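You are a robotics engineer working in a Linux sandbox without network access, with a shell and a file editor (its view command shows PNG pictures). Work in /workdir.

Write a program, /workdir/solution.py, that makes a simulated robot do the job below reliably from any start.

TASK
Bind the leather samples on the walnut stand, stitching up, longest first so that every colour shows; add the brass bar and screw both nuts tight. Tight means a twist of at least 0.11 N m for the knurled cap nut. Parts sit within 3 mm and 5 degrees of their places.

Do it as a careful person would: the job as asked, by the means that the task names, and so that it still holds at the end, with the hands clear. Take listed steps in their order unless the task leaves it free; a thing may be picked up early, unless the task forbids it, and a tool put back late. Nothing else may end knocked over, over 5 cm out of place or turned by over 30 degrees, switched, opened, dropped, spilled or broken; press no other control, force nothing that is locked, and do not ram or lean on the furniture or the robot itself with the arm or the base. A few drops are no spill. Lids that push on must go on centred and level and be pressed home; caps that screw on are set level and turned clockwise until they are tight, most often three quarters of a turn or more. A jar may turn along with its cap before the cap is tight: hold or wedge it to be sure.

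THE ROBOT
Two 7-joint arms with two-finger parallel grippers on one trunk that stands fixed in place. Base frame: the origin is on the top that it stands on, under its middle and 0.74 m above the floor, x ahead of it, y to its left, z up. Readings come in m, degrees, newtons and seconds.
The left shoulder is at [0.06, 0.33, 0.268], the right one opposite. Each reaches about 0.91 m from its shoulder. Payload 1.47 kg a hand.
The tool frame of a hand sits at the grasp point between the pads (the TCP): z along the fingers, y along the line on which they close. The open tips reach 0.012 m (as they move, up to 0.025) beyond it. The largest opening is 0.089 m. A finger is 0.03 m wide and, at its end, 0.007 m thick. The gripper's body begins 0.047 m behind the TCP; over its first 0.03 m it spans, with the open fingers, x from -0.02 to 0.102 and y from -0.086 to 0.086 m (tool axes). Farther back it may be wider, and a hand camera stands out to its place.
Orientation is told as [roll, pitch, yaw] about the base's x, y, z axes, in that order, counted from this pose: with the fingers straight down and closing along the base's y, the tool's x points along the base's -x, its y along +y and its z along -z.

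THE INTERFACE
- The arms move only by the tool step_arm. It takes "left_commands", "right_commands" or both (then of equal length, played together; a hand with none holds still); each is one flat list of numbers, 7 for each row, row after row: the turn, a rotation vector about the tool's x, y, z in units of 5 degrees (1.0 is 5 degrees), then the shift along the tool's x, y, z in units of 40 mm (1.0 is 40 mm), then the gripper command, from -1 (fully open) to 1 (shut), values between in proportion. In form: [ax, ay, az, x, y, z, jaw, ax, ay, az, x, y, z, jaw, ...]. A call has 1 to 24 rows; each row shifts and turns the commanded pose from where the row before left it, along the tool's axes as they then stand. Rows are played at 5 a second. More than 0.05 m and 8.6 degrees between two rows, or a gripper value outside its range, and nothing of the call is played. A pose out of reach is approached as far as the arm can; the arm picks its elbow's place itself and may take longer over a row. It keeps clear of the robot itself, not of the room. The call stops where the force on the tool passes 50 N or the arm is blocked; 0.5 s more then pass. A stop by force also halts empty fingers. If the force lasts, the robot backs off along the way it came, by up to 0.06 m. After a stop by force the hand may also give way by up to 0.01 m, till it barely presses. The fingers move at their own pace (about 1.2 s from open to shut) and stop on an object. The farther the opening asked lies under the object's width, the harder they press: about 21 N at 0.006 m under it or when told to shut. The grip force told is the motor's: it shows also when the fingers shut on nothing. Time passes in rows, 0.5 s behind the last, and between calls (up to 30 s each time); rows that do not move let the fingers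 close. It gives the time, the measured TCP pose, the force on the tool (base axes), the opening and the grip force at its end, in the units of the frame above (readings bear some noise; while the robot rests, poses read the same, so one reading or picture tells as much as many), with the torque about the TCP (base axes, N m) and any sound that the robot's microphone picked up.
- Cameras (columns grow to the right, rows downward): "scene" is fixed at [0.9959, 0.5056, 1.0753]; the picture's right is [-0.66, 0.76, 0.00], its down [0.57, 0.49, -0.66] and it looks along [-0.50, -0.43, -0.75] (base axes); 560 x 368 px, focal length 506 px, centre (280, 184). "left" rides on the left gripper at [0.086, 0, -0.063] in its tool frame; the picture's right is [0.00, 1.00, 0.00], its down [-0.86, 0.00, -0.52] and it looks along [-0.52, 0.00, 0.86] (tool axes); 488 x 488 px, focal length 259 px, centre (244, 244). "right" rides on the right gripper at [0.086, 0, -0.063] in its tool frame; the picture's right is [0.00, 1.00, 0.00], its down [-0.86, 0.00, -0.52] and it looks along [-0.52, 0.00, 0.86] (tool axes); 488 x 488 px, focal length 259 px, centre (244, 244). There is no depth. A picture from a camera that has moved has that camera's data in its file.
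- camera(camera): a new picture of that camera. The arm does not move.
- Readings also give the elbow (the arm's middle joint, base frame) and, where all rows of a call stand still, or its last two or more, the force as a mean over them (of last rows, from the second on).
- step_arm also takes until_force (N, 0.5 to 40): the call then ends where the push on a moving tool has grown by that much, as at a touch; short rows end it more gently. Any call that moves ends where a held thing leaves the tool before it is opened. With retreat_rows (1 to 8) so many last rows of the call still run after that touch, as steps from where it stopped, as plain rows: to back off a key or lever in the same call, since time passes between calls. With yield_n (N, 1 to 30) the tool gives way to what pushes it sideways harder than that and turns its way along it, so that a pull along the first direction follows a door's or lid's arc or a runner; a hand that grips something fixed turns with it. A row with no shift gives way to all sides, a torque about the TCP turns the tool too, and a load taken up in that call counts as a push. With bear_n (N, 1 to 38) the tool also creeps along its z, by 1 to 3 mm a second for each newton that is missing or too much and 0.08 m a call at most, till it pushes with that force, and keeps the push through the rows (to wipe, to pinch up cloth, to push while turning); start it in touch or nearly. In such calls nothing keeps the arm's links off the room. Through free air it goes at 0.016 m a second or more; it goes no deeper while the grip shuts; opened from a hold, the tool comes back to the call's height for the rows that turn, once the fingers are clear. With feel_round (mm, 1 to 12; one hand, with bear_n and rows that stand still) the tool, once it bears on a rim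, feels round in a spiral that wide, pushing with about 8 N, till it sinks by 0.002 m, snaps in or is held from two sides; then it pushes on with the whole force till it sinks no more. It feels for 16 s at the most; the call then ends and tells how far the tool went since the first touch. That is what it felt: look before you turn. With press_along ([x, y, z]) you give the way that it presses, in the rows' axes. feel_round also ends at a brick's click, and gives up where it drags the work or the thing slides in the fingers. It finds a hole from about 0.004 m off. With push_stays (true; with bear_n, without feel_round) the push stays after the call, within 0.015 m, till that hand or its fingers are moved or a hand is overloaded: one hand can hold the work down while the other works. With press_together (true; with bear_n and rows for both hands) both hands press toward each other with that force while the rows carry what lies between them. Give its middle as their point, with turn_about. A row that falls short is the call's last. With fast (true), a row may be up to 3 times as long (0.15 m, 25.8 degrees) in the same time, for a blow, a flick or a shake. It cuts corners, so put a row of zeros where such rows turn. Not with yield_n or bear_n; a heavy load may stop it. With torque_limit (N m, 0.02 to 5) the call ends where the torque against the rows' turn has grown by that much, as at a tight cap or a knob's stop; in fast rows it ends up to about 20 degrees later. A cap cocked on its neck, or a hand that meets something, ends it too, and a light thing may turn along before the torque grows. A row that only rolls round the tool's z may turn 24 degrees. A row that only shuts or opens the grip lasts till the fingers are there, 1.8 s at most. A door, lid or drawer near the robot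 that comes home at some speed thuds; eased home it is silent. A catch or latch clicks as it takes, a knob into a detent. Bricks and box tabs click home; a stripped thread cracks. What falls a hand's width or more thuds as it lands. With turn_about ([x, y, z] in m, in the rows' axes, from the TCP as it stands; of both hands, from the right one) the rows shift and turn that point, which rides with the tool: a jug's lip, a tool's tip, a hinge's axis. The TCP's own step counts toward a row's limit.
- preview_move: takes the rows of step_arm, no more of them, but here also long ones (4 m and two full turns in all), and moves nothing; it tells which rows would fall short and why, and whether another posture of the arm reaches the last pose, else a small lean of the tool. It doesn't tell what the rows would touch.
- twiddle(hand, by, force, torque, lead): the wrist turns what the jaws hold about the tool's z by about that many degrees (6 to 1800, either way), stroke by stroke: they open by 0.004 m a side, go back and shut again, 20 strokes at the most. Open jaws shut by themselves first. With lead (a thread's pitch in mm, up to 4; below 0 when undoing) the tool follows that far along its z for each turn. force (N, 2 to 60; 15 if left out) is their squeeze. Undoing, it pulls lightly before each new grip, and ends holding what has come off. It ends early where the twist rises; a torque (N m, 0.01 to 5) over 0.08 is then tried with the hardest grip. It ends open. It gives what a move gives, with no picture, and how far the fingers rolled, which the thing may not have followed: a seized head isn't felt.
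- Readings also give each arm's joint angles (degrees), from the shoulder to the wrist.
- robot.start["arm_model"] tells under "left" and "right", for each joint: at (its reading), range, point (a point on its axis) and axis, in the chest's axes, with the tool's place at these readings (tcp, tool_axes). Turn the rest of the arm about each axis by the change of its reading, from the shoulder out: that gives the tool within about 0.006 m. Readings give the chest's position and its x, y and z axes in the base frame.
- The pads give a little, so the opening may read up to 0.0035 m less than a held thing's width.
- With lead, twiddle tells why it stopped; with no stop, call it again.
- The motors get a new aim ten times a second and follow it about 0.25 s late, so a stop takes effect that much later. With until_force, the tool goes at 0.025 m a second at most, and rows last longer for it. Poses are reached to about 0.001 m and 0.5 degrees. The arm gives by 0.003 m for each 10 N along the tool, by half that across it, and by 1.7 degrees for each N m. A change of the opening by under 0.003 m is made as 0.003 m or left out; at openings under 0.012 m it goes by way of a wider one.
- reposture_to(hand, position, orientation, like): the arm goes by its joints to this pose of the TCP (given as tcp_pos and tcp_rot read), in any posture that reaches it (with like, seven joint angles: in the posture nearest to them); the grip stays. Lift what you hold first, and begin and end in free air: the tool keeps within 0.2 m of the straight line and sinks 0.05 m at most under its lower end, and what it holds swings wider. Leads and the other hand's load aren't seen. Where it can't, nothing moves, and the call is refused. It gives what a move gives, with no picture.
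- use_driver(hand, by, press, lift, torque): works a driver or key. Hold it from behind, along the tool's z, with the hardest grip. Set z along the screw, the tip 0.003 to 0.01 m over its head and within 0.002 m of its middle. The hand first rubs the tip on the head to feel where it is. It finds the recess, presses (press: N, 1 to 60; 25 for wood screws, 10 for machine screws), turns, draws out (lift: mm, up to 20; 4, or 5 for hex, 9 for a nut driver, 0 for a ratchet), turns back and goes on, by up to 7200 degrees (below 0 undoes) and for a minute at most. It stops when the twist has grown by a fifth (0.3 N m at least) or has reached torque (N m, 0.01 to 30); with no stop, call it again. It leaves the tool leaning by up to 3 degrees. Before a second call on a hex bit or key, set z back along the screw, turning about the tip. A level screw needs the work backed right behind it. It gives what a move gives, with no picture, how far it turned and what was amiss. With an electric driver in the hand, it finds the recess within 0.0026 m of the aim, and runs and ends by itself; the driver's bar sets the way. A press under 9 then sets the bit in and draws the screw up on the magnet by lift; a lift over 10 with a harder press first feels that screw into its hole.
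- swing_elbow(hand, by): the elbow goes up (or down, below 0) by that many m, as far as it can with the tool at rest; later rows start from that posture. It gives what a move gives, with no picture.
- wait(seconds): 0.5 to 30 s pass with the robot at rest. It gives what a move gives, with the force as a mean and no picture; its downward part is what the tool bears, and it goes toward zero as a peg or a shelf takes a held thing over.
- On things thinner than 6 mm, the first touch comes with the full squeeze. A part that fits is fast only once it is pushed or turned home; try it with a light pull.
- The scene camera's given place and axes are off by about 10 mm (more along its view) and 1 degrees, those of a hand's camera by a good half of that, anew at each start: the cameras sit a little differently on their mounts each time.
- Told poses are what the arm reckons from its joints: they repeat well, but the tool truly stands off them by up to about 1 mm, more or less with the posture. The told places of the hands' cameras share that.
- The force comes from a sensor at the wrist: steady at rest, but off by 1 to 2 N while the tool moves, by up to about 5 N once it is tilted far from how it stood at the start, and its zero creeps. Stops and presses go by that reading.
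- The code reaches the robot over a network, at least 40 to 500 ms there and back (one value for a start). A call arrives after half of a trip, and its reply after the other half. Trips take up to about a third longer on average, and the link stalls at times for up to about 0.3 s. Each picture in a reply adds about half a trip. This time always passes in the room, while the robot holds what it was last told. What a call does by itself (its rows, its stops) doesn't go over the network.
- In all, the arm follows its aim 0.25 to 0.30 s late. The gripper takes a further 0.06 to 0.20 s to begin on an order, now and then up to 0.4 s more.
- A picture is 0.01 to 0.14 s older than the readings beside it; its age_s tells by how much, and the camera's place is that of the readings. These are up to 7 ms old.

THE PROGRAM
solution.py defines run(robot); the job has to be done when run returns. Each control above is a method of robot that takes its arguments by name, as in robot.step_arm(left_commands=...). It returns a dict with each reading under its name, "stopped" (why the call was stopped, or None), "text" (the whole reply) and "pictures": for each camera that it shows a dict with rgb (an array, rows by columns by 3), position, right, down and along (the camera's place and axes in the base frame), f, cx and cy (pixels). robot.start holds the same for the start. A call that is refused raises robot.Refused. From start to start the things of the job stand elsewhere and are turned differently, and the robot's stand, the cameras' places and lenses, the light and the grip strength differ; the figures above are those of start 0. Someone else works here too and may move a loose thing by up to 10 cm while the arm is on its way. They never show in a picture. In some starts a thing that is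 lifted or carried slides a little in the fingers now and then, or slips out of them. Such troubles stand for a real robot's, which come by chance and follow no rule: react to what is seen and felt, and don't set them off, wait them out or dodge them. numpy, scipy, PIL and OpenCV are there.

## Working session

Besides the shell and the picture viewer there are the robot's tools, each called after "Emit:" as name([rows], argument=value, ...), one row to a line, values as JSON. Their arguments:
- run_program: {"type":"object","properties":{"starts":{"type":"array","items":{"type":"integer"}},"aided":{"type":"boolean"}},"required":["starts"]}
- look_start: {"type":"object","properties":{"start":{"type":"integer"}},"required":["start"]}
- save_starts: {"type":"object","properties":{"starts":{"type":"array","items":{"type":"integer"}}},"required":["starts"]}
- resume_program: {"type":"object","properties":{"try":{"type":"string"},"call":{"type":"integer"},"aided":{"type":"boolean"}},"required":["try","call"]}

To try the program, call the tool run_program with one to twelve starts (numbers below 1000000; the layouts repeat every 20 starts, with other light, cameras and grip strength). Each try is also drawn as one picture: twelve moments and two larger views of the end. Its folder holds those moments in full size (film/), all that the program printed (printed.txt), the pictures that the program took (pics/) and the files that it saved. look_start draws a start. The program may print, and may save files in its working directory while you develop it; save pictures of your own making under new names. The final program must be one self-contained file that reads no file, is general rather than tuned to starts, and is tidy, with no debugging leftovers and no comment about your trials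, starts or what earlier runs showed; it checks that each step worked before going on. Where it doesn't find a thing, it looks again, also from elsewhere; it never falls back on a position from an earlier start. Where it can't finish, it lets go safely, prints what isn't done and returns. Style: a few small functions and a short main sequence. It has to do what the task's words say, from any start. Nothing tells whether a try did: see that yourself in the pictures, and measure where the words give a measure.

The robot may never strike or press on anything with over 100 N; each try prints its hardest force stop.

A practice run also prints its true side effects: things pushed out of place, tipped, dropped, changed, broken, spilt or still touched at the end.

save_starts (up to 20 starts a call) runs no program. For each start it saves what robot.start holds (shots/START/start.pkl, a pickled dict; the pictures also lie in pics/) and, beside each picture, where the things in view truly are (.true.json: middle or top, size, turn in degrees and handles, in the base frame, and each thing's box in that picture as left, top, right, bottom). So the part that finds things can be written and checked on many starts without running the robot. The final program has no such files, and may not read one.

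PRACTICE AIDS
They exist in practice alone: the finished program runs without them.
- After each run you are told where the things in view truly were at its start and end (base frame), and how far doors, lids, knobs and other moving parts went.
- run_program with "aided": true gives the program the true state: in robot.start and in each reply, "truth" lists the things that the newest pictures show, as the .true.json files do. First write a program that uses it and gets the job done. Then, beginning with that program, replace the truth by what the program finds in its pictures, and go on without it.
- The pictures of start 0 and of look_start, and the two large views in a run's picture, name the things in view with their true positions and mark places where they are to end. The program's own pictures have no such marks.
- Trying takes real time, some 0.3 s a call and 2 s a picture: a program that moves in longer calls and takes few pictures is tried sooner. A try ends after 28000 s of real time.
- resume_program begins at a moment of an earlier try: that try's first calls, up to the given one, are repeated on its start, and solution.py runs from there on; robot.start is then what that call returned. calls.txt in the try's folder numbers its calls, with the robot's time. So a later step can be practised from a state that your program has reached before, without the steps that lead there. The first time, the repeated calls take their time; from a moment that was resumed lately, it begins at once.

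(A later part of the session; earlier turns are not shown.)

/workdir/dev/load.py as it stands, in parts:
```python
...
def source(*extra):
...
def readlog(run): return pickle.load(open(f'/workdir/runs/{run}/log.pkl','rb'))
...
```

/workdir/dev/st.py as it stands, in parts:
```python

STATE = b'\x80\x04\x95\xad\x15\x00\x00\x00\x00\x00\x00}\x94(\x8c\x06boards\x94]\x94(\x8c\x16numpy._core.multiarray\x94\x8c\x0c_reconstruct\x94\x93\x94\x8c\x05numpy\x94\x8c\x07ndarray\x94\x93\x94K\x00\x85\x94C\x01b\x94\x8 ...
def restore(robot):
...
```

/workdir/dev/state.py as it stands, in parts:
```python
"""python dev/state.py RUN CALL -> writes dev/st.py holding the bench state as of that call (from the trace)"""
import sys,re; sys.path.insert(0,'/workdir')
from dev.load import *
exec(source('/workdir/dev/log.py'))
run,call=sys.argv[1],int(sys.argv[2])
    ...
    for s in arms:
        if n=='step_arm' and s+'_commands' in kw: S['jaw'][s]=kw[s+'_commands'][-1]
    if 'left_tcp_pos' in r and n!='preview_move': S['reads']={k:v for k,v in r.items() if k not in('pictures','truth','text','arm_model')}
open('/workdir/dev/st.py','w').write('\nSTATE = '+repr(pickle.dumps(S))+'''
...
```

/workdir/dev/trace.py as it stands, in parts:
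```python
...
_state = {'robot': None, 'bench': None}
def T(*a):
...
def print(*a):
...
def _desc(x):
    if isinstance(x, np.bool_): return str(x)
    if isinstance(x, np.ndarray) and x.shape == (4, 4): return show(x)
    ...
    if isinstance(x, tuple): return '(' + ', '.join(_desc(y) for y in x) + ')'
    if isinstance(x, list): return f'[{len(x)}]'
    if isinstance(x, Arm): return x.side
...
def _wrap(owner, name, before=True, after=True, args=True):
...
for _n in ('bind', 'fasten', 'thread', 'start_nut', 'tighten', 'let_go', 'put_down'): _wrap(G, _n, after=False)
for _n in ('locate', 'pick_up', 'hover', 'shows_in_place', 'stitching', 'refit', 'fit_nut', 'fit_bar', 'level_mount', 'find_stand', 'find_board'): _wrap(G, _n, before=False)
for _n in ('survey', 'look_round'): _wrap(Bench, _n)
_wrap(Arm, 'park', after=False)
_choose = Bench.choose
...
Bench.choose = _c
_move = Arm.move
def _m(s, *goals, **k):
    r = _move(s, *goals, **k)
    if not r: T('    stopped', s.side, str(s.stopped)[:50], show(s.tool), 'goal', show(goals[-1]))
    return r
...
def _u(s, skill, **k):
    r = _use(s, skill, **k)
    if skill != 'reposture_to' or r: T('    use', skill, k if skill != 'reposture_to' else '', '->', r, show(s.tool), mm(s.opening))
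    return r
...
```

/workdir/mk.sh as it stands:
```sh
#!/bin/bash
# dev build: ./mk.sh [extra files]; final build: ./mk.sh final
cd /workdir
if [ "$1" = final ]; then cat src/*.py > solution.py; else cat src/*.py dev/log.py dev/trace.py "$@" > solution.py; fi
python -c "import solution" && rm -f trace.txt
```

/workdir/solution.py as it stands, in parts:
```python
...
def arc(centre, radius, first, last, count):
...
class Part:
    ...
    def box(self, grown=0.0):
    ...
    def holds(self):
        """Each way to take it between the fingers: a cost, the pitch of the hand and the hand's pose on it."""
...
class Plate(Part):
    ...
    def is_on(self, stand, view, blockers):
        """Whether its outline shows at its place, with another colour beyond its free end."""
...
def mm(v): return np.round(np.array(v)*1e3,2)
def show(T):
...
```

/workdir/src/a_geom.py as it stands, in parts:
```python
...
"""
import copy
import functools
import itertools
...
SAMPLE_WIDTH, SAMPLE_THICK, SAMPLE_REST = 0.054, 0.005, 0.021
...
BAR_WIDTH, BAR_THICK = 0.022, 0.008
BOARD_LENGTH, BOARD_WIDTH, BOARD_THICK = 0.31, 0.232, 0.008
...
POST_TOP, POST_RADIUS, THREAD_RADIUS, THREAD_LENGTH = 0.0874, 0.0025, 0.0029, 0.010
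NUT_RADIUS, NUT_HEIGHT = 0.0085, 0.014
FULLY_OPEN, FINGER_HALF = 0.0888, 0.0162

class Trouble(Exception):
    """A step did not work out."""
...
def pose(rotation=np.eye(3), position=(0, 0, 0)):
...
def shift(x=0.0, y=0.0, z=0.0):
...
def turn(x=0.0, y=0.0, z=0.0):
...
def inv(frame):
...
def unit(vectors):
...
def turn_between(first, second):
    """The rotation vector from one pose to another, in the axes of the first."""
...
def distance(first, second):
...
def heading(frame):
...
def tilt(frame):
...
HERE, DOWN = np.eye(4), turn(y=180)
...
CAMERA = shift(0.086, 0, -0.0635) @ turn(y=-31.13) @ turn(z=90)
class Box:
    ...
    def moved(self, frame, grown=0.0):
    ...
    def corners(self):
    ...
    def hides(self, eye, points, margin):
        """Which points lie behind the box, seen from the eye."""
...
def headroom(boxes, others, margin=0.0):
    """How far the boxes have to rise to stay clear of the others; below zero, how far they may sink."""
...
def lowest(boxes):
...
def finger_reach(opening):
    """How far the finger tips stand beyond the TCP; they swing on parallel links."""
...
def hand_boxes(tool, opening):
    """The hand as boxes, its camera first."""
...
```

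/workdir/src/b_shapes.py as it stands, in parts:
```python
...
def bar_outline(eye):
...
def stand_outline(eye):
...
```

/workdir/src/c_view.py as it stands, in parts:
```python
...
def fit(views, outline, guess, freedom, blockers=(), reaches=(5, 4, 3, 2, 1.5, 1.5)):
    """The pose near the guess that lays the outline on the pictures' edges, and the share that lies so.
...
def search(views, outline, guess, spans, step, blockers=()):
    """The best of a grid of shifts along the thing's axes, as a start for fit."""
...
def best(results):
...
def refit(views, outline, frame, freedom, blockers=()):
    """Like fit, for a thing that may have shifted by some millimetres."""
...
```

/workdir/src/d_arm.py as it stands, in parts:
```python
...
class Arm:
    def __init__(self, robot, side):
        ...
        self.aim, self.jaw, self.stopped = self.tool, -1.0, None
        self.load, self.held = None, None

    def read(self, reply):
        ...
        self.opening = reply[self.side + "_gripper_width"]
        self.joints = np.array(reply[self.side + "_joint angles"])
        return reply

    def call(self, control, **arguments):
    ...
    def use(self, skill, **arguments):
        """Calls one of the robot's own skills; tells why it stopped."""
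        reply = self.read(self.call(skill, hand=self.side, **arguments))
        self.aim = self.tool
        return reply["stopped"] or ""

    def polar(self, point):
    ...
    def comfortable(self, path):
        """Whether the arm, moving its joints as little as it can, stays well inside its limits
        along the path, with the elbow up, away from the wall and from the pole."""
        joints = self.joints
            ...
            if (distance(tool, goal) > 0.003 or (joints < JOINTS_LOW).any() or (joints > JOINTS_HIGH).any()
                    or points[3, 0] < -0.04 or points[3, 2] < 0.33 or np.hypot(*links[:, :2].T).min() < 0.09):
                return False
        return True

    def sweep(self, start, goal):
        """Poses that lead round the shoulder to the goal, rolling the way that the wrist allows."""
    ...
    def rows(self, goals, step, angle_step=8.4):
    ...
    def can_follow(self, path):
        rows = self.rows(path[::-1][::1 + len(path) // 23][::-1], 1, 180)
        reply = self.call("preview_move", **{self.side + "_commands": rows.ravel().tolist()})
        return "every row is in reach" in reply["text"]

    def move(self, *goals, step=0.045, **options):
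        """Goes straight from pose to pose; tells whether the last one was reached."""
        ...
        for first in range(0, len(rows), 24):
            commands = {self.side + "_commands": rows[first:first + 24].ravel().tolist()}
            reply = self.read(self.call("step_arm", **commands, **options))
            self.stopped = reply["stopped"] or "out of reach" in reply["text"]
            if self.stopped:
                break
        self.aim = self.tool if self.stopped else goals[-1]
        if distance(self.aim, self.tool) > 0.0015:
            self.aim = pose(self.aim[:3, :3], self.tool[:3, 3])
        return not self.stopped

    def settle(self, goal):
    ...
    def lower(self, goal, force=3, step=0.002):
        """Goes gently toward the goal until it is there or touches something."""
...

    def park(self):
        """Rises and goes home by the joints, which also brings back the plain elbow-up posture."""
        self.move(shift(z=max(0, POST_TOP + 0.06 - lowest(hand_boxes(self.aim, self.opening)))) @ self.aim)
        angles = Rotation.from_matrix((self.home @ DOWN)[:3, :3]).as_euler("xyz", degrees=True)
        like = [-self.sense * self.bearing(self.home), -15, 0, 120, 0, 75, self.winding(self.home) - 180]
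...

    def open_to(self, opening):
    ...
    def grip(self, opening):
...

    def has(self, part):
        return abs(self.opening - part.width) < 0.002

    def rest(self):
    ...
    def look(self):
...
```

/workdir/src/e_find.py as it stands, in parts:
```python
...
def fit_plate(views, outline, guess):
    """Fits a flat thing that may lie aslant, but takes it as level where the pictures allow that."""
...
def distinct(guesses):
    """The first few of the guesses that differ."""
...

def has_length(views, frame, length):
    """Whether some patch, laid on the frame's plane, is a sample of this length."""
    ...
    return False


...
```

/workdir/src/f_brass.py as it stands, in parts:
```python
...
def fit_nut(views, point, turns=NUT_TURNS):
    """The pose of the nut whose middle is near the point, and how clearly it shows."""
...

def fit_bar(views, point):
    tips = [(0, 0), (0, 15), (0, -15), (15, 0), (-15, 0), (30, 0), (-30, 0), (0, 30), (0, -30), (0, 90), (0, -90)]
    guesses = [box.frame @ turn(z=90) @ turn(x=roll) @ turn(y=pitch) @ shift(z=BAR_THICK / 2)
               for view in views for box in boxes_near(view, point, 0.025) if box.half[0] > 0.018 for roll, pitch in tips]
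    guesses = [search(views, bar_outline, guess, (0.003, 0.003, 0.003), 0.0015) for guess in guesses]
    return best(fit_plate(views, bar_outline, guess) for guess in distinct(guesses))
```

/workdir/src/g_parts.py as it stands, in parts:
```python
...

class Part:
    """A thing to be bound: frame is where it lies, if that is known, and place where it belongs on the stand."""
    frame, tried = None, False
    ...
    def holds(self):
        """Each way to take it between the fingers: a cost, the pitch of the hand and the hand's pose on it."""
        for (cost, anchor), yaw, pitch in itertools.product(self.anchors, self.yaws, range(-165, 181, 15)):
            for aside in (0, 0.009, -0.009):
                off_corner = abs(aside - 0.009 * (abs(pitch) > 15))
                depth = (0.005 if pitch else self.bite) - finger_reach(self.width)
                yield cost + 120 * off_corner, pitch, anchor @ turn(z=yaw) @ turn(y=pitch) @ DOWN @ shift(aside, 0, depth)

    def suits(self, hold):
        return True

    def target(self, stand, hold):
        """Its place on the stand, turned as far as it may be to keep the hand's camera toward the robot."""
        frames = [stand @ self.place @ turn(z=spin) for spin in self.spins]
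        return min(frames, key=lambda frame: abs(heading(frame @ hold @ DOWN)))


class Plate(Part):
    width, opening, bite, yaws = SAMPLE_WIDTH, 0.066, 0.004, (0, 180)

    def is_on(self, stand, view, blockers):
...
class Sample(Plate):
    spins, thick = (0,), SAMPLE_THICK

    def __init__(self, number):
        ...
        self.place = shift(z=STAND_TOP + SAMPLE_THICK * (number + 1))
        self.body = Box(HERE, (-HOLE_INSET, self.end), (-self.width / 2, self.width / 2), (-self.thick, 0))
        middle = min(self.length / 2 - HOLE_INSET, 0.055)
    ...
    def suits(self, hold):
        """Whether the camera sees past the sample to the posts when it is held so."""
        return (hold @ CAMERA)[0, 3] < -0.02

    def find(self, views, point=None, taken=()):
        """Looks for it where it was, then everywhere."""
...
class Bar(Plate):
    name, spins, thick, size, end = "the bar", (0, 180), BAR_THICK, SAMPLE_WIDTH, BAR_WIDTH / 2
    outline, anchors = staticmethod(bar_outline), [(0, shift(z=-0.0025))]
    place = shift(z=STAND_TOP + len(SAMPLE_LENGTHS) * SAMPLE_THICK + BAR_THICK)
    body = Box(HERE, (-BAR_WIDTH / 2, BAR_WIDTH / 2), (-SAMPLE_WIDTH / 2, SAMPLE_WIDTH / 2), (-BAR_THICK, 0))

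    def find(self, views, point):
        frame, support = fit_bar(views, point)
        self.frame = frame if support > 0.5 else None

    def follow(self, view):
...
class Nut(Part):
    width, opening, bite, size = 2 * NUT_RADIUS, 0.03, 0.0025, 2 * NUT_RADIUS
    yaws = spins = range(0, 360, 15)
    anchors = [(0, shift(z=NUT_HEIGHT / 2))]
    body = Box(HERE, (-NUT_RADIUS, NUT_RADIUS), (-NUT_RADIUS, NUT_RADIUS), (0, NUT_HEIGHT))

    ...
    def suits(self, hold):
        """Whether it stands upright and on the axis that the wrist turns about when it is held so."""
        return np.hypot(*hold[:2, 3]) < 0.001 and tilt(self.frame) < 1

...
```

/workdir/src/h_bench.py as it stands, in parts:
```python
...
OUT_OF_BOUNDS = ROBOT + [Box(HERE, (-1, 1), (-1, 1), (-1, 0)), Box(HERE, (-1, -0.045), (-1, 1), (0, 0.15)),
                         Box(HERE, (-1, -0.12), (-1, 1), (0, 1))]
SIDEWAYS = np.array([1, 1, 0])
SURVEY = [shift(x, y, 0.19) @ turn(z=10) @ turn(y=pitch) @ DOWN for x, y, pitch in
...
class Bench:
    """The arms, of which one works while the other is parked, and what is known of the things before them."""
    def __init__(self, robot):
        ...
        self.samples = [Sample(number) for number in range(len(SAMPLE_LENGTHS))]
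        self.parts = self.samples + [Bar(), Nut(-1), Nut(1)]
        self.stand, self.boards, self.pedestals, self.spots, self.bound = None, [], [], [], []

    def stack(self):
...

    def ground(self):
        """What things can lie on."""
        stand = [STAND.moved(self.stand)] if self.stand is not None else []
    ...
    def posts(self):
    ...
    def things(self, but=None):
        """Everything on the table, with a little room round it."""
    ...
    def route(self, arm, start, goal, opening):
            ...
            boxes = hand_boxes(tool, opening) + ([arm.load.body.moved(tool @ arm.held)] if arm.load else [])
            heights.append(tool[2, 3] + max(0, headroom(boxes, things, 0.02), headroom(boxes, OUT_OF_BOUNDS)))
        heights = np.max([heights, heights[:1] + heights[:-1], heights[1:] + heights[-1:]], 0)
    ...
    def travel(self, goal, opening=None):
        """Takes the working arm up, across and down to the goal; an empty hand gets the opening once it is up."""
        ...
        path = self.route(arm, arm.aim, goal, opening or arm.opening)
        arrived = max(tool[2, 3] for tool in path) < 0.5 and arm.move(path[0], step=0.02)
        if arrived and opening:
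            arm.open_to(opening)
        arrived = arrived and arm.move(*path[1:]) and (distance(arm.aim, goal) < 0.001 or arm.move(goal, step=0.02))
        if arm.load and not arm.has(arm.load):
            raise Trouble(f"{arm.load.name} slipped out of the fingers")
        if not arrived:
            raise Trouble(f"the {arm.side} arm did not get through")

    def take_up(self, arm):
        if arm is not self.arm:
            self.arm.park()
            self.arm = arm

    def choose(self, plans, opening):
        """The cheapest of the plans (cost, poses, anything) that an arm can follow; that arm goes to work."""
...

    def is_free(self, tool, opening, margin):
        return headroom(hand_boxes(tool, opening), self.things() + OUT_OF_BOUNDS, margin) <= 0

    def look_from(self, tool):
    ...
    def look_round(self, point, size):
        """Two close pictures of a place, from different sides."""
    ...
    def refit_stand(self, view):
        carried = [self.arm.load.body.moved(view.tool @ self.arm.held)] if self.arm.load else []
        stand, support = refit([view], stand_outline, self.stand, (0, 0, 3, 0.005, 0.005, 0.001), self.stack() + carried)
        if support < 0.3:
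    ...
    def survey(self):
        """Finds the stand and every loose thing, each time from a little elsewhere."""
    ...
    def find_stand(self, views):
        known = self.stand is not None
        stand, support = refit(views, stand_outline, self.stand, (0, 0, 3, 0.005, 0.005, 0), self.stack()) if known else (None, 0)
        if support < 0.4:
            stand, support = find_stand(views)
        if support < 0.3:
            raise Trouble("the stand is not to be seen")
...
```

```bash
cd /workdir; cat > /tmp/pv.py <<'E'
import sys,re,collections; sys.path.insert(0,'/workdir')
from dev.load import *
exec(source('/workdir/dev/log.py'))
C=collections.Counter(); ex={}
for s in (0,1,2,3,5,6,7,8,9,13,14,19):
    log=[x for x in readlog(f'019_start{s}') if x[0]!='note']
    for i,(n,kw,r) in enumerate(log):
        if n=='preview_move' or (n=='step_arm' and 'out of reach' in r['text']):
            ls=[l for l in r['text'].split('\n') if not l.startswith(('left_','right_','chest','time','left joints','right joints'))]
            key=(n,re.sub(r'[-\d.]+','N',' / '.join(ls))[:110]); C[key]+=1; ex.setdefault(key,(s,i,' / '.join(ls)[:420]))
for k,c in C.most_common(14): print(c,k[0],ex[k])
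E
python /tmp/pv.py
```

```text
589 preview_move (0, 60, 'every row is in reach')
15 preview_move (1, 483, 'right hand would fall short: row 11, 12 (row 11: the arm would meet the other arm; short by 0.007 m and 14.0 degrees; no clear posture reaches the last pose from here; it does with the tool turned by [0.0, 15.0, 0.0] degrees about the base axes)')
12 preview_move (1, 579, 'right hand would fall short: row 7, 8, 9, 10 (row 7: the arm would meet the other arm; short by 0.005 m and 4.0 degrees; no clear posture reaches the last pose from here; it does with the tool turned by [14.0, 25.0, 8.0] degrees about the base axes)')
12 preview_move (3, 578, 'right hand would fall short: row 17 (row 17: the arm would meet the other arm; short by 0.037 m and 1.0 degrees; no clear posture reaches the last pose from here; it does with the tool turned by [0.0, 15.0, 0.0] degrees about the base axes)')
12 step_arm (3, 627, 'right hand out of reach, approached as far as the arm can: row 1 (row 1: the arm would meet the other arm; short by 0.029 m and 0.0 degrees)')
8 preview_move (2, 339, 'right hand would fall short: row 4, 5, 6, 7, 8, 9, 10, 11, 12 (row 4: the arm would meet the other arm; short by 0.001 m and 3.0 degrees; no clear posture reaches the last pose from here; it does with the tool turned by [11.0, 11.0, 0.0] degrees about the base axes)')
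7 preview_move (1, 484, "right hand would fall short: row 14, 15, 16, 17, 18, 19, 20, 21, 22 (row 14: the arm would meet the robot's body; short by 0.005 m and 7.0 degrees; no clear posture reaches the last pose from here; it does with the tool turned by [25.0, 7.0, -15.0] degrees about the base axes)")
7 preview_move (1, 571, 'right hand would fall short: row 6, 7, 8, 9, 10 (row 6: the arm would meet the other arm; short by 0.006 m and 4.0 degrees; no clear posture reaches the last pose from here; it does with the tool turned by [7.0, 13.0, 0.0] degrees about the base axes)')
7 preview_move (3, 603, 'right hand would fall short: row 8, 9, 10 (row 8: the arm would meet the other arm; short by 0.004 m and 6.0 degrees; no clear posture reaches the last pose from here; it does with the tool turned by [15.0, 0.0, 0.0] degrees about the base axes)')
7 preview_move (3, 604, "right hand would fall short: row 6, 7, 8, 9, 10 (row 6: the arm would meet the robot's body; short by 0.002 m and 4.0 degrees; no clear posture reaches the last pose from here; it does with the tool turned by [4.0, 14.0, 0.0] degrees about the base axes)")
7 preview_move (3, 607, "right hand would fall short: row 8, 9, 10, 11, 12, 13, 14 (row 8: the arm would meet the robot's body; short by 0.002 m and 6.0 degrees; no clear posture reaches the last pose from here; it does with the tool turned by [8.0, 13.0, 0.0] degrees about the base axes)")
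4 preview_move (1, 573, 'right hand would fall short: row 11, 12, 13, 14, 15, 16, 17, 18, 19, 20 (row 11: the arm would meet the other arm; short by 0.003 m and 5.0 degrees; no clear posture reaches the last pose from here)')
4 preview_move (1, 577, 'right hand would fall short: row 7, 8, 9, 10, 11, 12 (row 7: the arm would meet the other arm; short by 0.004 m and 9.0 degrees; no clear posture reaches the last pose from here; it does with the tool turned by [13.0, -7.0, -4.0] degrees about the base axes)')
4 preview_move (5, 931, "right hand would fall short: row 4, 5, 6, 7, 8, 9, 10, 11, 12, 13, 14, 15 (row 4: the arm would meet the robot's body; short by 0.015 m and 14.0 degrees; another posture of the arm reaches the last pose)")
```

```bash
cd /workdir; cp -r src src_v1; python - <<'E'
import re
def sub(f,a,b,n=1):
    s=open('src/'+f).read(); assert s.count(a)>=1,(f,a); assert n!=1 or s.count(a)==1,(f,a,s.count(a)); open('src/'+f,'w').write(s.replace(a,b))
sub('a_geom.py','import copy\n','import collections\nimport contextlib\nimport copy\n')
sub('a_geom.py','FULLY_OPEN, FINGER_HALF = 0.0888, 0.0162','FULLY_OPEN, FINGER_HALF, PLAY = 0.0888, 0.0162, 0.0125')
# ---- arm
sub('d_arm.py','''        self.load, self.held = None, None
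''','''        self.load, self.held, self.span = None, None, 0.0
''')
sub('d_arm.py','''        self.joints = np.array(reply[self.side + "_joint angles"])
''','''        self.joints, self.twist = np.array(reply[self.side + "_joint angles"]), reply[self.side + "_ft_torque"][2]
''')
sub('d_arm.py','''        """Calls one of the robot's own skills; tells why it stopped."""
        reply = self.read(self.call(skill, hand=self.side, **arguments))
        self.aim = self.tool
        return reply["stopped"] or ""
''','''        """Calls one of the robot's own skills."""
        reply = self.read(self.call(skill, hand=self.side, **arguments))
        self.aim = self.tool
        return reply

    def play(self, control, rows, **options):
        return self.call(control, **{self.side + "_commands": np.ravel(rows).tolist()}, **options)
''')
sub('d_arm.py','''along the path, with the elbow up, away from the wall and from the pole."""''','''along the path, with the elbow up, away from the wall, the pole and the other arm."""''')
sub('d_arm.py','''                    or points[3, 0] < -0.04 or points[3, 2] < 0.33 or np.hypot(*links[:, :2].T).min() < 0.09):''',
'''                    or points[3, 0] < -0.04 or points[3, 2] < 0.33 or np.hypot(*links[:, :2].T).min() < 0.09
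                    or np.hypot(*(links - self.shoulder * (1, -1, 1))[:, :2].T).min() < 0.185):''')
sub('d_arm.py','''        reply = self.call("preview_move", **{self.side + "_commands": rows.ravel().tolist()})
        return "every row is in reach" in reply["text"]
''','''        return "every row is in reach" in self.play("preview_move", rows)["text"]
''')
sub('d_arm.py','''            commands = {self.side + "_commands": rows[first:first + 24].ravel().tolist()}
            reply = self.read(self.call("step_arm", **commands, **options))
''','''            reply = self.read(self.play("step_arm", rows[first:first + 24], **options))
''')
sub('d_arm.py','''    def park(self):
        """Rises and goes home by the joints, which also brings back the plain elbow-up posture."""
        self.move(shift(z=max(0, POST_TOP + 0.06 - lowest(hand_boxes(self.aim, self.opening)))) @ self.aim)
''','''    def feel_round(self, millimetres):
        """Bears down lightly and circles until the load sinks over a post."""
        self.read(self.play("step_arm", [(0, 0, 0, 0, 0, 0, self.jaw)] * 3, bear_n=4, feel_round=millimetres))
        self.aim = self.tool

    def reposture(self):
        """Goes home by the joints, which brings back the plain elbow-up posture."""
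''')
sub('d_arm.py','''    def has(self, part):
        return abs(self.opening - part.width) < 0.002
''','''    def clasp(self, span):
        """Closes on a thing of this width; tells whether it is there."""
        self.span = span
        self.grip(span - 0.009)
        return self.has_hold()

    def has_hold(self):
        return abs(self.opening - self.span) < 0.002

    def check_load(self):
        if self.load and not self.has_hold():
            raise Trouble(f"{self.load.name} slipped out of the fingers")

    def release(self):
        self.grip(self.span + PLAY)
        self.load = None
''')
# ---- brass
sub('f_brass.py','''def fit_bar(views, point):
''','''def fit_bar(views, point):
    """The poses in which a bar near the point fits the pictures, each with its support."""
''')
sub('f_brass.py','''    return best(fit_plate(views, bar_outline, guess) for guess in distinct(guesses))''','''    return [fit_plate(views, bar_outline, guess) for guess in distinct(guesses)]''')
# ---- parts
sub('g_parts.py','''class Part:
''','''Hold = collections.namedtuple("Hold", "cost pitch pose width")


class Part:
''')
sub('g_parts.py','''        """Each way to take it between the fingers: a cost, the pitch of the hand and the hand's pose on it."""
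        for (cost, anchor), yaw, pitch in itertools.product(self.anchors, self.yaws, range(-165, 181, 15)):
            for aside in (0, 0.009, -0.009):
                off_corner = abs(aside - 0.009 * (abs(pitch) > 15))
                depth = (0.005 if pitch else self.bite) - finger_reach(self.width)
                yield cost + 120 * off_corner, pitch, anchor @ turn(z=yaw) @ turn(y=pitch) @ DOWN @ shift(aside, 0, depth)

    def suits(self, hold):
        return True

''','''        """Each way to take it between the fingers, with the hand's pose on it."""
        for (cost, anchor), (yaw, width), pitch in itertools.product(self.anchors, self.widths.items(), range(-165, 181, 15)):
            for aside in (0, 0.009, -0.009):
                off_corner = abs(aside - 0.009 * (abs(pitch) > 15))
                depth = (0.005 if pitch else self.bite) - finger_reach(width)
                yield Hold(cost + 120 * off_corner, pitch, anchor @ turn(z=yaw) @ turn(y=pitch) @ DOWN @ shift(aside, 0, depth), width)

''')
sub('g_parts.py','''    def target(self, stand, hold):
        """Its place on the stand, turned as far as it may be to keep the hand's camera toward the robot."""
        frames = [stand @ self.place @ turn(z=spin) for spin in self.spins]
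        return min(frames, key=lambda frame: abs(heading(frame @ hold @ DOWN)))
''','''    def seat(self, stand, hand):
        """Where the hand, posed so on it, has it in its place; turned as far as may be to keep the camera toward the robot."""
        return min((stand @ self.place @ turn(z=spin) @ hand for spin in self.spins), key=lambda tool: abs(heading(tool @ DOWN)))
''')
sub('g_parts.py','''    width, opening, bite, yaws = SAMPLE_WIDTH, 0.066, 0.004, (0, 180)
''','''    bite = 0.004
''')
sub('g_parts.py','''    spins, thick = (0,), SAMPLE_THICK
''','''    spins, thick, widths = (0,), SAMPLE_THICK, {0: SAMPLE_WIDTH, 180: SAMPLE_WIDTH}
    slack = (1, 5, 1, 0.005, 0.001, 0.003)
''')
sub('g_parts.py','(-self.width / 2, self.width / 2), (-self.thick, 0))','(-SAMPLE_WIDTH / 2, SAMPLE_WIDTH / 2), (-self.thick, 0))')
sub('g_parts.py','return (hold @ CAMERA)[0, 3] < -0.02','return (hold.pose @ CAMERA)[0, 3] < -0.02')
sub('g_parts.py','def find(self, views, point=None, taken=()):','def find(self, views, taken):')
sub('g_parts.py','''    outline, anchors = staticmethod(bar_outline), [(0, shift(z=-0.0025))]
''','''    outline, anchors = staticmethod(bar_outline), [(0, shift(z=-0.0025))]
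    widths, slack = {**Sample.widths, 90: BAR_WIDTH, 270: BAR_WIDTH}, (0.5, 0.7, 0.5, 0.002, 0.0005, 0.0003)
''')
sub('g_parts.py','''    def find(self, views, point):
        frame, support = fit_bar(views, point)
        self.frame = frame if support > 0.5 else None
''','''    def suits(self, hold):
        return hold.width > BAR_WIDTH

    def sightings(self, views, point):
        return [(frame, support) for frame, support in fit_bar(views, point) if support > 0.5]
''')
sub('g_parts.py','''    width, opening, bite, size = 2 * NUT_RADIUS, 0.03, 0.0025, 2 * NUT_RADIUS
    yaws = spins = range(0, 360, 15)
    anchors = [(0, shift(z=NUT_HEIGHT / 2))]
''','''    size, bite, spins, turned = 2 * NUT_RADIUS, 0.0025, range(0, 360, 15), 0
    anchors, widths = [(0, shift(z=NUT_HEIGHT / 2))], dict.fromkeys(spins, size)
''')
sub('g_parts.py','np.hypot(*hold[:2, 3]) < 0.001','np.hypot(*hold.pose[:2, 3]) < 0.001')
sub('g_parts.py','''    def find(self, views, point):
        frame, score = fit_nut(views, point)
        self.frame, self.views = frame if score > 0.28 else None, views
''','''    def sightings(self, views, point):
        self.views = views
        return [(frame, score) for frame, score in [fit_nut(views, point)] if score > 0.28]
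''')
# ---- bench
sub('h_bench.py','''SIDEWAYS = ''','''MARGINS = [Box(HERE, (-1, 1), (-1, -0.31), (0, 0.13)), Box(HERE, (-1, 1), (0.45, 1), (0, 0.06))]
SIDEWAYS = ''')
sub('h_bench.py','''        self.parts = self.samples + [Bar(), Nut(-1), Nut(1)]
''','''        self.bar = Bar()
        self.parts = self.samples + [self.bar, Nut(-1), Nut(1)]
''')
sub('h_bench.py','''    def ground(self):
''','''    def outline(self, eye):
        """The stand's edges that the stack leaves in sight, and the bar's once it is on."""
        edges, offset = stand_outline(eye), np.r_[Bar.place[:3, 3], 0, 0, 0]
        for part in self.bound:
            edges = edges[~part.body.moved(part.place).hides(eye, edges[:, :3], 0.0008)]
        return np.vstack([edges, bar_outline(eye - offset[:3]) + offset]) if self.bar in self.bound else edges

    def ground(self):
''')
sub('h_bench.py','headroom(boxes, things, 0.02), headroom(boxes, OUT_OF_BOUNDS)))','headroom(boxes, things, 0.02), headroom(boxes, OUT_OF_BOUNDS + MARGINS)))')
sub('h_bench.py','''        arrived = max(tool[2, 3] for tool in path) < 0.5 and arm.move(path[0], step=0.02)
        if arrived and opening:
            arm.open_to(opening)
        arrived = arrived and arm.move(*path[1:]) and (distance(arm.aim, goal) < 0.001 or arm.move(goal, step=0.02))
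        if arm.load and not arm.has(arm.load):
            raise Trouble(f"{arm.load.name} slipped out of the fingers")
        if not arrived:
            raise Trouble(f"the {arm.side} arm did not get through")

    def take_up(self, arm):
        if arm is not self.arm:
            self.arm.park()
            self.arm = arm
''','''        if max(tool[2, 3] for tool in path) > 0.5:
            raise Trouble(f"there is no way for the {arm.side} arm")
        self.follow(path[:1], 0.02)
        if opening:
            arm.open_to(opening)
        self.follow(path[1:], 0.045)
        if distance(arm.aim, goal) > 0.001:
            self.follow([goal], 0.02)

    def follow(self, path, step):
        arm = self.arm
        arm.move(*path, step=step)
        arm.check_load()
        if distance(arm.tool, path[-1]) > 0.012:
            raise Trouble(f"the {arm.side} arm did not get through")

    def park(self):
        if lowest(hand_boxes(self.arm.aim, self.arm.opening)) < POST_TOP + 0.1:
            self.travel(self.arm.home)
        self.arm.reposture()

    def take_up(self, arm):
        if arm is not self.arm:
            self.park()
            self.arm = arm
''')
sub('h_bench.py','''    def is_free(self, tool, opening, margin):
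        return headroom(hand_boxes(tool, opening), self.things() + OUT_OF_BOUNDS, margin) <= 0
''','''    def is_free(self, tool, opening, margin):
        return headroom(hand_boxes(tool, opening), self.things() + OUT_OF_BOUNDS + MARGINS, margin) <= 0
''')
sub('h_bench.py','refit([view], stand_outline, self.stand, (0, 0, 3, 0.005, 0.005, 0.001), self.stack() + carried)','refit([view], self.outline, self.stand, (0, 0, 3, 0.005, 0.005, 0.001), carried)')
sub('h_bench.py','''        known = self.stand is not None
        stand, support = refit(views, stand_outline, self.stand, (0, 0, 3, 0.005, 0.005, 0), self.stack()) if known else (None, 0)
        if support < 0.4:
            stand, support = find_stand(views)
''','''        stand, support = follow_stand(views, self.outline, self.stand) if self.boards else find_stand(views)
''')
sub('e_find.py','''def has_length(''','''def follow_stand(views, outline, stand):
    """Finds the stand again, where it was or anywhere round that place."""
    freedom = (0, 0, 3, 0.005, 0.005, 0)
    found = refit(views, outline, stand, freedom)
    if found[1] > 0.5:
        return found
    guesses = [search(views, outline, stand @ turn(z=yaw), (0.11, 0.11, 0), 0.003) for yaw in range(-28, 29, 4)]
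    return best([found] + [fit(views, outline, guess, freedom) for guess in guesses])


def has_length(''')
E
python - <<'E'
import sys; sys.path.insert(0,'/workdir')
from dev.load import *
log=[x for x in readlog('019_start1') if x[0]=='twiddle']
print([k for k in log[0][2] if not k.startswith(('left','right'))], log[0][2].get('fingers rolled'))
E
```

```text
['stopped', 'text', 'time', 'chest position', 'chest axes', 'fingers rolled', 'strokes', 'truth', 'pictures'] 720.0
```

```bash
cd /workdir; python - <<'E'
def sub(f,a,b,n=1):
    s=open('src/'+f).read(); assert s.count(a)>=1,(f,a); assert n!=1 or s.count(a)==1,(f,a,s.count(a)); open('src/'+f,'w').write(s.replace(a,b))
sub('d_arm.py','''            self.stopped = reply["stopped"] or "out of reach" in reply["text"]
            if self.stopped:
                break
        self.aim = self.tool if self.stopped else goals[-1]
        if distance(self.aim, self.tool) > 0.0015:
            self.aim = pose(self.aim[:3, :3], self.tool[:3, 3])
        return not self.stopped
''','''            self.stopped = reply["stopped"]
            if self.stopped or "out of reach" in reply["text"]:
                self.aim = self.tool
                return False
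        self.aim = goals[-1] if distance(goals[-1], self.tool) < 0.0015 else pose(goals[-1][:3, :3], self.tool[:3, 3])
        return True
''')
sub('h_bench.py','if distance(arm.tool, path[-1]) > 0.012:','if arm.stopped or distance(arm.tool, path[-1]) > 0.012:')
E
cat > src/i_job.py <<'E'
# ---------------------------------------------------------------- picking up and putting down

def sunk(bench, part, frame):
    """How deep the part would lie in the ground at this frame; below zero, how high above it."""
    return headroom([part.body.moved(frame, -0.004 * SIDEWAYS)], bench.ground())


def locate(bench, part):
    """Makes sure of where the part lies, if need be by a close look at each likely spot."""
    for spot in sorted(bench.spots, key=lambda spot: abs(2 * spot.half.max() - part.size) // 0.015):
        if part.frame is None and not isinstance(part, Sample):
            found = part.sightings(bench.look_round(spot.frame[:3, 3], part.size), spot.frame[:3, 3])
            part.frame, _ = best(sighting for sighting in found if sunk(bench, part, sighting[0]) < 0.007)
            if part.frame is not None:
                bench.spots.remove(spot)
    if part.frame is None:
        raise Trouble(f"{part.name} is not to be seen")
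    depth = sunk(bench, part, part.frame)
    if -0.004 < depth < 0.007 and tilt(part.frame) % 179 < 2:
        part.frame = shift(z=depth + 0.0005 * isinstance(part, Nut)) @ part.frame


def backed(tool):
    """The pose from which the fingers go down round a part."""
    return shift(*0.03 * unit((0, 0, 1) - tool[2, 1] * tool[:3, 1])) @ tool


def lift_needed(bench, part, hold):
    """How much higher the hand has to stay to close on the part without touching anything else."""
    tool, core = part.frame @ hold.pose, part.box(-0.6 * part.body.half * abs(hold.pose[:3, 1]))
    hand = hand_boxes(tool, hold.width + PLAY) + hand_boxes(tool, hold.width)
    return max(0, headroom(hand, bench.things(part) + OUT_OF_BOUNDS + [core], 0.0008))


def grasps(bench, part, holds):
    """Those of the holds that the part's neighbours allow, with their full cost."""
    for hold in holds:
        tool = part.frame @ hold.pose
        if tilt(tool @ DOWN) < 62 and abs(tool[2, 1]) < 0.6:
            lift = lift_needed(bench, part, hold)
            if lift < FINGER_HALF * abs(tool[2, 0]) + (0.0032 if hold.pitch else part.bite - 0.0015):
                astray = headroom(hand_boxes(tool, hold.width), MARGINS) > 0
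                yield hold._replace(cost=hold.cost + 300 * lift + tilt(tool @ DOWN) / 45 + 2 * astray)


def plans_to_bind(bench, part):
    """Grasps from which the part can go straight to its place; a nut is first squeezed crosswise to centre it."""
    found = [[hold] for hold in grasps(bench, part, [hold for hold in part.holds() if hold.pitch == 0 and part.suits(hold)])]
    if isinstance(part, Nut):
        found = [[first, hold] for (first,), (hold,) in itertools.product(found, found) if abs(first.pose[:3, 1] @ hold.pose[:3, 1]) < 0.1]
    return [(holds[-1].cost, [part.frame @ hold.pose for hold in holds] + [part.seat(bench.stand, holds[-1].pose)], holds) for holds in found]


def plans_to_shift(bench, part):
    """Grasps from which the part can be put down elsewhere, the more nearly upright the better."""
    return [(hold.cost + max(0, hold.pitch - 60, -15 - hold.pitch) / 10, [part.frame @ hold.pose], [hold])
            for hold in grasps(bench, part, part.holds())]


def squeeze(bench, part, hold):
    """Goes down round the part and closes the fingers on it."""
    arm, tool = bench.arm, shift(z=min(lift_needed(bench, part, hold), 0.015)) @ part.frame @ hold.pose
    if arm.move(*arm.sweep(arm.aim, backed(tool))):
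        arm.lower(tool, force=6, step=0.01)
    if distance(arm.tool, tool) > 0.003:
        raise Trouble(f"something is in the way of the fingers at {part.name}")
    if not arm.clasp(hold.width):
        raise Trouble(f"the fingers did not close on {part.name}")
    off_middle = (inv(arm.tool) @ part.box().frame)[1, 3]
    part.frame = shift(*-off_middle * arm.tool[:3, 1]) @ part.frame


def pick_up(bench, part, holds):
    """Takes the part, unless a last look shows that it lies otherwise than was thought."""
    arm, thought = bench.arm, part.frame
    bench.travel(backed(part.frame @ holds[0].pose), holds[0].width + PLAY)
    if not part.follow(arm.look()):
        raise Trouble(f"{part.name} is not where it was")
    if distance(part.frame, thought) > 0.006 or np.linalg.norm(turn_between(part.frame, thought)) > 5:
        return False
    for hold in holds[:-1]:
        squeeze(bench, part, hold)
        arm.release()
        arm.move(backed(arm.aim))
    squeeze(bench, part, holds[-1])
    arm.load, arm.held, part.frame = part, inv(arm.tool) @ part.frame, None
    return True


def rests(bench, part):
    """The upright poses in which the part can lie on a free pedestal or, if it is of brass, on a board."""
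    if isinstance(part, Sample):
        places = [box.frame @ shift(z=box.half[2]) @ turn(z=yaw) for box in bench.pedestals for yaw in (0, 180)]
    else:
        places = [board @ shift(x, y, BOARD_THICK) @ turn(z=yaw) for board in bench.boards
                  for x in (0.02, 0.06, 0.1) for y in (-0.04, 0.04, 0.07) for yaw in range(0, 360, 30)]
    for place in places:
        frame = place @ shift(z=part.body.half[2]) @ inv(part.body.frame)
        crowding = sum(headroom([part.body.moved(frame, room * SIDEWAYS)], bench.things()) > 0.001 for room in (0.003, 0.015, 0.03))
        if crowding < 3:
            yield crowding + 5 * distance(place, shift(0.33)), frame


def put_down(bench):
    """Lays what the hand holds on a free place, tipped no more than the hold demands."""
    arm, part, plans = bench.arm, bench.arm.load, []
    for (crowding, rest), tip in itertools.product(rests(bench, part), range(-165, 181, 15)):
        frame = rest @ turn(*tip * arm.held[1, :3])
        if tilt(frame @ inv(arm.held) @ DOWN) < 62:
            upright, tipped = part.body.moved(rest).corners(), part.body.moved(frame).corners()
            foot = tipped[:, 2] < tipped[:, 2].min() + 0.001
            frame = shift(*(upright - tipped)[foot].mean(0)[:2], upright[:, 2].min() - tipped[:, 2].min()) @ frame
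            tool = frame @ inv(arm.held)
            if bench.is_free(tool, arm.span, -0.001):
                plans.append((abs(tip) / 10 + crowding + tilt(tool @ DOWN) / 60, [tool], rest))
    plan = bench.choose(plans, arm.span)
    if not plan:
        raise Trouble(f"there is no place to put {part.name} down")
    bench.travel(shift(z=0.012) @ plan[1][0])
    arm.lower(shift(z=-0.006) @ plan[1][0])
    arm.release()
    bench.spots.insert(0, part.body.moved(plan[2], 0.005 * SIDEWAYS))


def fetch(bench, part):
    """Picks the part up; if it lies badly, it is first laid out better."""
    for _ in range(6):
        locate(bench, part)
        opening = max(part.widths.values()) + PLAY
        direct = bench.choose(plans_to_bind(bench, part), opening)
        plan = direct or bench.choose(plans_to_shift(bench, part), opening)
        if not plan:
            raise Trouble(f"{part.name} is out of reach")
        if pick_up(bench, part, plan[2]):
            if direct:
                return
            put_down(bench)
    raise Trouble(f"{part.name} does not come to lie well")


# ---------------------------------------------------------------- binding

NUDGES = [(0, 0)] * 2 + [tuple(point) for point in arc((0, 0, 0), 0.001, 0, 900, 6)[:, :2]]
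NUT_GRIP = shift(z=0.0045 + finger_reach(Nut.size)) @ DOWN


def hover(bench):
    """Holds the load just before the posts and measures the stand, and a plate in the fingers, in one picture."""
    arm, part = bench.arm, bench.arm.load
    seat = part.seat(bench.stand, inv(arm.held))
    bench.travel(shift(*-0.03 * seat[:2, 0], POST_TOP + 0.018 - part.place[2, 3]) @ seat)
    view = arm.look()
    if isinstance(part, Plate):
        gripped = (view.tool @ arm.held, part.slack), (view.tool @ arm.held, Sample.slack)
        (frame, support), (slid, more) = (refit([view], part.outline, *guess) for guess in gripped)
        frame, support = best([(frame, support), (slid, more - 0.1)])
        if support < 0.3:
            raise Trouble(f"{part.name} has shifted in the fingers")
        arm.held = inv(view.tool) @ frame
    bench.refit_stand(view)
    return part.seat(bench.stand, inv(arm.held))


def thread(bench, plate):
    """Lowers the held plate over the posts and lets go once it is down."""
    arm, over_posts = bench.arm, POST_TOP + plate.thick - plate.place[2, 3]
    for nudge in NUDGES:
        seat = shift(*nudge) @ hover(bench)
        arm.settle(shift(z=over_posts + 0.002) @ seat)
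        if arm.lower(shift(z=over_posts - 0.006) @ seat) and arm.lower(shift(z=0.006) @ seat, force=6, step=0.01):
            arm.lower(shift(z=-0.003) @ seat)
        elif plate is bench.bar:
            arm.feel_round(3)
        arm.check_load()
        if (arm.tool - seat)[2, 3] < 0.008:
            return arm.release()
    raise Trouble(f"{plate.name} does not go over the posts")


def shows_in_place(bench, plate):
    """Looks at the stand, a second time if need be, to see whether the plate lies on top of the stack."""
    for height in (0.115, 0.135):
        tools = [bench.stand @ shift(plate.end) @ turn(z=yaw) @ shift(0.07, 0, height) @ DOWN for yaw in (0, 180)]
        plan = bench.choose([(0, [tool]) for tool in tools], FULLY_OPEN)
        if plan and plate.is_on(bench.stand, bench.look_from(plan[1][0]), bench.posts()):
            return True
    return False


def bind(bench, plate):
    if not (plate.tried and shows_in_place(bench, plate)):
        fetch(bench, plate)
        plate.tried = True
        thread(bench, plate)
        if not shows_in_place(bench, plate):
            raise Trouble(f"{plate.name} does not show on the stack")
    plate.frame = None
    bench.bound.append(plate)


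def touch_post(arm, above):
    """Lowers the held nut from this pose until it touches; tells at what height."""
    arm.settle(above)
    arm.lower(shift(z=-0.018) @ above)
    arm.check_load()
    return arm.tool[2, 3]


def start_nut(bench, nut):
    """Feels for the post's top beside the bore, then for the place where the nut sinks over it."""
    arm = bench.arm
    for nudge in ((0, 0), (0.003, 0), (-0.003, 0), (0, 0.003)):
        seat = shift(*nudge) @ hover(bench)
        top = touch_post(arm, shift(*0.0035 * seat[:2, 1], POST_TOP + 0.007 - nut.place[2, 3]) @ seat)
        arm.move(shift(z=0.003) @ arm.aim)
        top = max(top, touch_post(arm, shift(z=top + 0.003 - seat[2, 3]) @ seat))
        if top - arm.tool[2, 3] < 0.003:
            arm.feel_round(4)
        arm.check_load()
        if 0.003 <= top - arm.tool[2, 3] < 0.007 and np.hypot(*(arm.tool - seat)[:2, 3]) < 0.0055:
            nut.turned = 0
            return
        arm.move(shift(z=top + 0.008 - arm.aim[2, 3]) @ arm.aim, step=0.005)
    raise Trouble(f"{nut.name} does not go onto its post")


def finds_on_post(bench, nut):
    """Goes down round the post and tells whether the fingers close on the nut there."""
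    plan = bench.choose([(0, [nut.seat(bench.stand, NUT_GRIP)])], nut.size + PLAY)
    if not plan:
        return False
    bench.travel(backed(plan[1][0]), nut.size + PLAY)
    bench.refit_stand(bench.arm.look())
    found = bench.arm.lower(nut.seat(bench.stand, NUT_GRIP), force=6, step=0.01) and bench.arm.clasp(nut.size)
    bench.arm.release()
    return found


def resists(arm):
    """Turns the nut on with the hardest grip; tells whether the twist against that rises far enough."""
    idle = arm.twist
    arm.grip(0)
    if arm.has_hold():
        arm.move(*[arm.aim @ turn(z=angle) for angle in range(2, 31, 2)], torque_limit=FIRM)
    twist = abs(arm.twist - idle)
    firm = arm.has_hold() and (bool(arm.stopped) or twist > TIGHT)
    arm.release()
    return firm


def tighten(bench, nut):
    """Runs the nut down until it resists with more than the twist asked for."""
    arm, (x, y, _) = bench.arm, bench.arm.tool[:3, 3]
    for _ in range(7):
        reply = arm.use("twiddle", by=720, lead=1.0, torque=TIGHT)
        stopped, arm.load = reply["stopped"] or "", None
        if "nothing" in stopped:
            raise Trouble(f"{nut.name} fell off its post")
        nut.turned += reply["fingers rolled"]
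        arm.open_to(nut.size + 0.009)
        arm.move(pose(arm.aim[:3, :3], (x, y, max(arm.aim[2, 3], nut.seat(bench.stand, NUT_GRIP)[2, 3]))), step=0.005)
        if "torque" in stopped and nut.turned < 900:
            arm.use("twiddle", by=-nut.turned - 360, lead=-1.0)
            arm.load = nut
            raise Trouble(f"{nut.name} jams high on its post")
        if "torque" in stopped and resists(arm):
            return
    raise Trouble(f"{nut.name} does not get tight")


def fasten(bench, nut):
    if not (nut.tried and finds_on_post(bench, nut)):
        fetch(bench, nut)
        nut.tried = True
        start_nut(bench, nut)
    tighten(bench, nut)
    bench.bound.append(nut)


# ---------------------------------------------------------------- the job

def let_go(bench):
    """Puts down what the hand still holds and parks the arm."""
    arm = bench.arm
    arm.rest()
    if arm.load and arm.has_hold():
        put_down(bench)
    else:
        arm.grip(arm.opening + PLAY)
    arm.load = None
    bench.park()


def persist(bench, step, *arguments):
    """Does a step; after trouble it lets go, looks at everything afresh and tries again."""
    for attempt in range(6):
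        bench.doubt = min(attempt / 2, 1.5)
        try:
            if attempt:
                let_go(bench)
            if attempt or not bench.boards:
                bench.survey()
            return step(bench, *arguments)
        except Trouble as trouble:
            reason = trouble
            print(f"Trouble: {reason}.")
    raise reason


def run(robot):
    bench = Bench(robot)
    try:
        for arm in bench.arms[::-1]:
            arm.reposture()
        for part in bench.parts:
            persist(bench, fasten if isinstance(part, Nut) else bind, part)
        print("The samples are bound and both nuts are tight.")
    except Trouble:
        print("Not done:", ", ".join(part.name for part in bench.parts if part not in bench.bound))
    with contextlib.suppress(Trouble):
        let_go(bench)
E
sed -i 's/^NUT_RADIUS, NUT_HEIGHT = 0.0085, 0.014/NUT_RADIUS, NUT_HEIGHT, TIGHT, FIRM = 0.0085, 0.014, 0.125, 0.15/' src/a_geom.py
python - <<'E'
s=open('/workdir/dev/trace.py').read()
s=s.replace("_wrap(Arm, 'park', after=False)","_wrap(Bench, 'park', after=False)\n_fr = Arm.feel_round\ndef _f2(s, m):\n    a = s.tool; _fr(s, m); T('    feel_round', show(a), '->', show(s.tool), _state['robot'].log[-1][2]['stopped'])\nArm.feel_round = _f2")
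s=s.replace("'find_stand', 'find_board')","'find_stand', 'follow_stand', 'find_board', 'resists', 'finds_on_post', 'touch_post')")
s=s.replace("""    if skill != 'reposture_to' or r: T('    use', skill, k if skill != 'reposture_to' else '', '->', r, show(s.tool), mm(s.opening))""","""    if skill != 'reposture_to' or r['stopped']: T('    use', skill, k if skill != 'reposture_to' else '', '->', r['stopped'], r.get('fingers rolled'), show(s.tool), mm(s.opening))""")
s=s.replace("""str(s.stopped)[:50], show(s.tool), 'goal', show(goals[-1]))""","""str(s.stopped)[:70], show(s.tool), 'goal', show(goals[-1]), 'twist', s.twist)""")
s=s.replace("    if isinstance(x, list): return f'[{len(x)}]'","    if isinstance(x, list) and x and isinstance(x[0], tuple) and len(x[0]) == 2: return 'best ' + _desc(best(x))\n    if isinstance(x, list): return f'[{len(x)}]'")
s=s.replace("_move = Arm.move","_cf = Arm.can_follow\ndef _cf2(s, path):\n    r = _cf(s, path)\n    if not r: T('    preview', _state['robot'].log[-1][2]['text'].split('(')[-1][:110], show(path[-1]))\n    return r\nArm.can_follow = _cf2\n_move = Arm.move")
open('/workdir/dev/trace.py','w').write(s)
E
./mk.sh && python -m pyflakes solution.py 2>&1 | head; python -c "
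import solution as s; print([tuple(round(1e3*v,2) for v in n) for n in s.NUDGES])"; rm -f trace.txt
```

```text
python3.13: No module named pyflakes
[(0.0, 0.0), (0.0, 0.0), (np.float64(1.0), np.float64(0.0)), (np.float64(-1.0), np.float64(0.0)), (np.float64(1.0), np.float64(-0.0)), (np.float64(-1.0), np.float64(0.0)), (np.float64(1.0), np.float64(-0.0)), (np.float64(-1.0), np.float64(0.0))]
```

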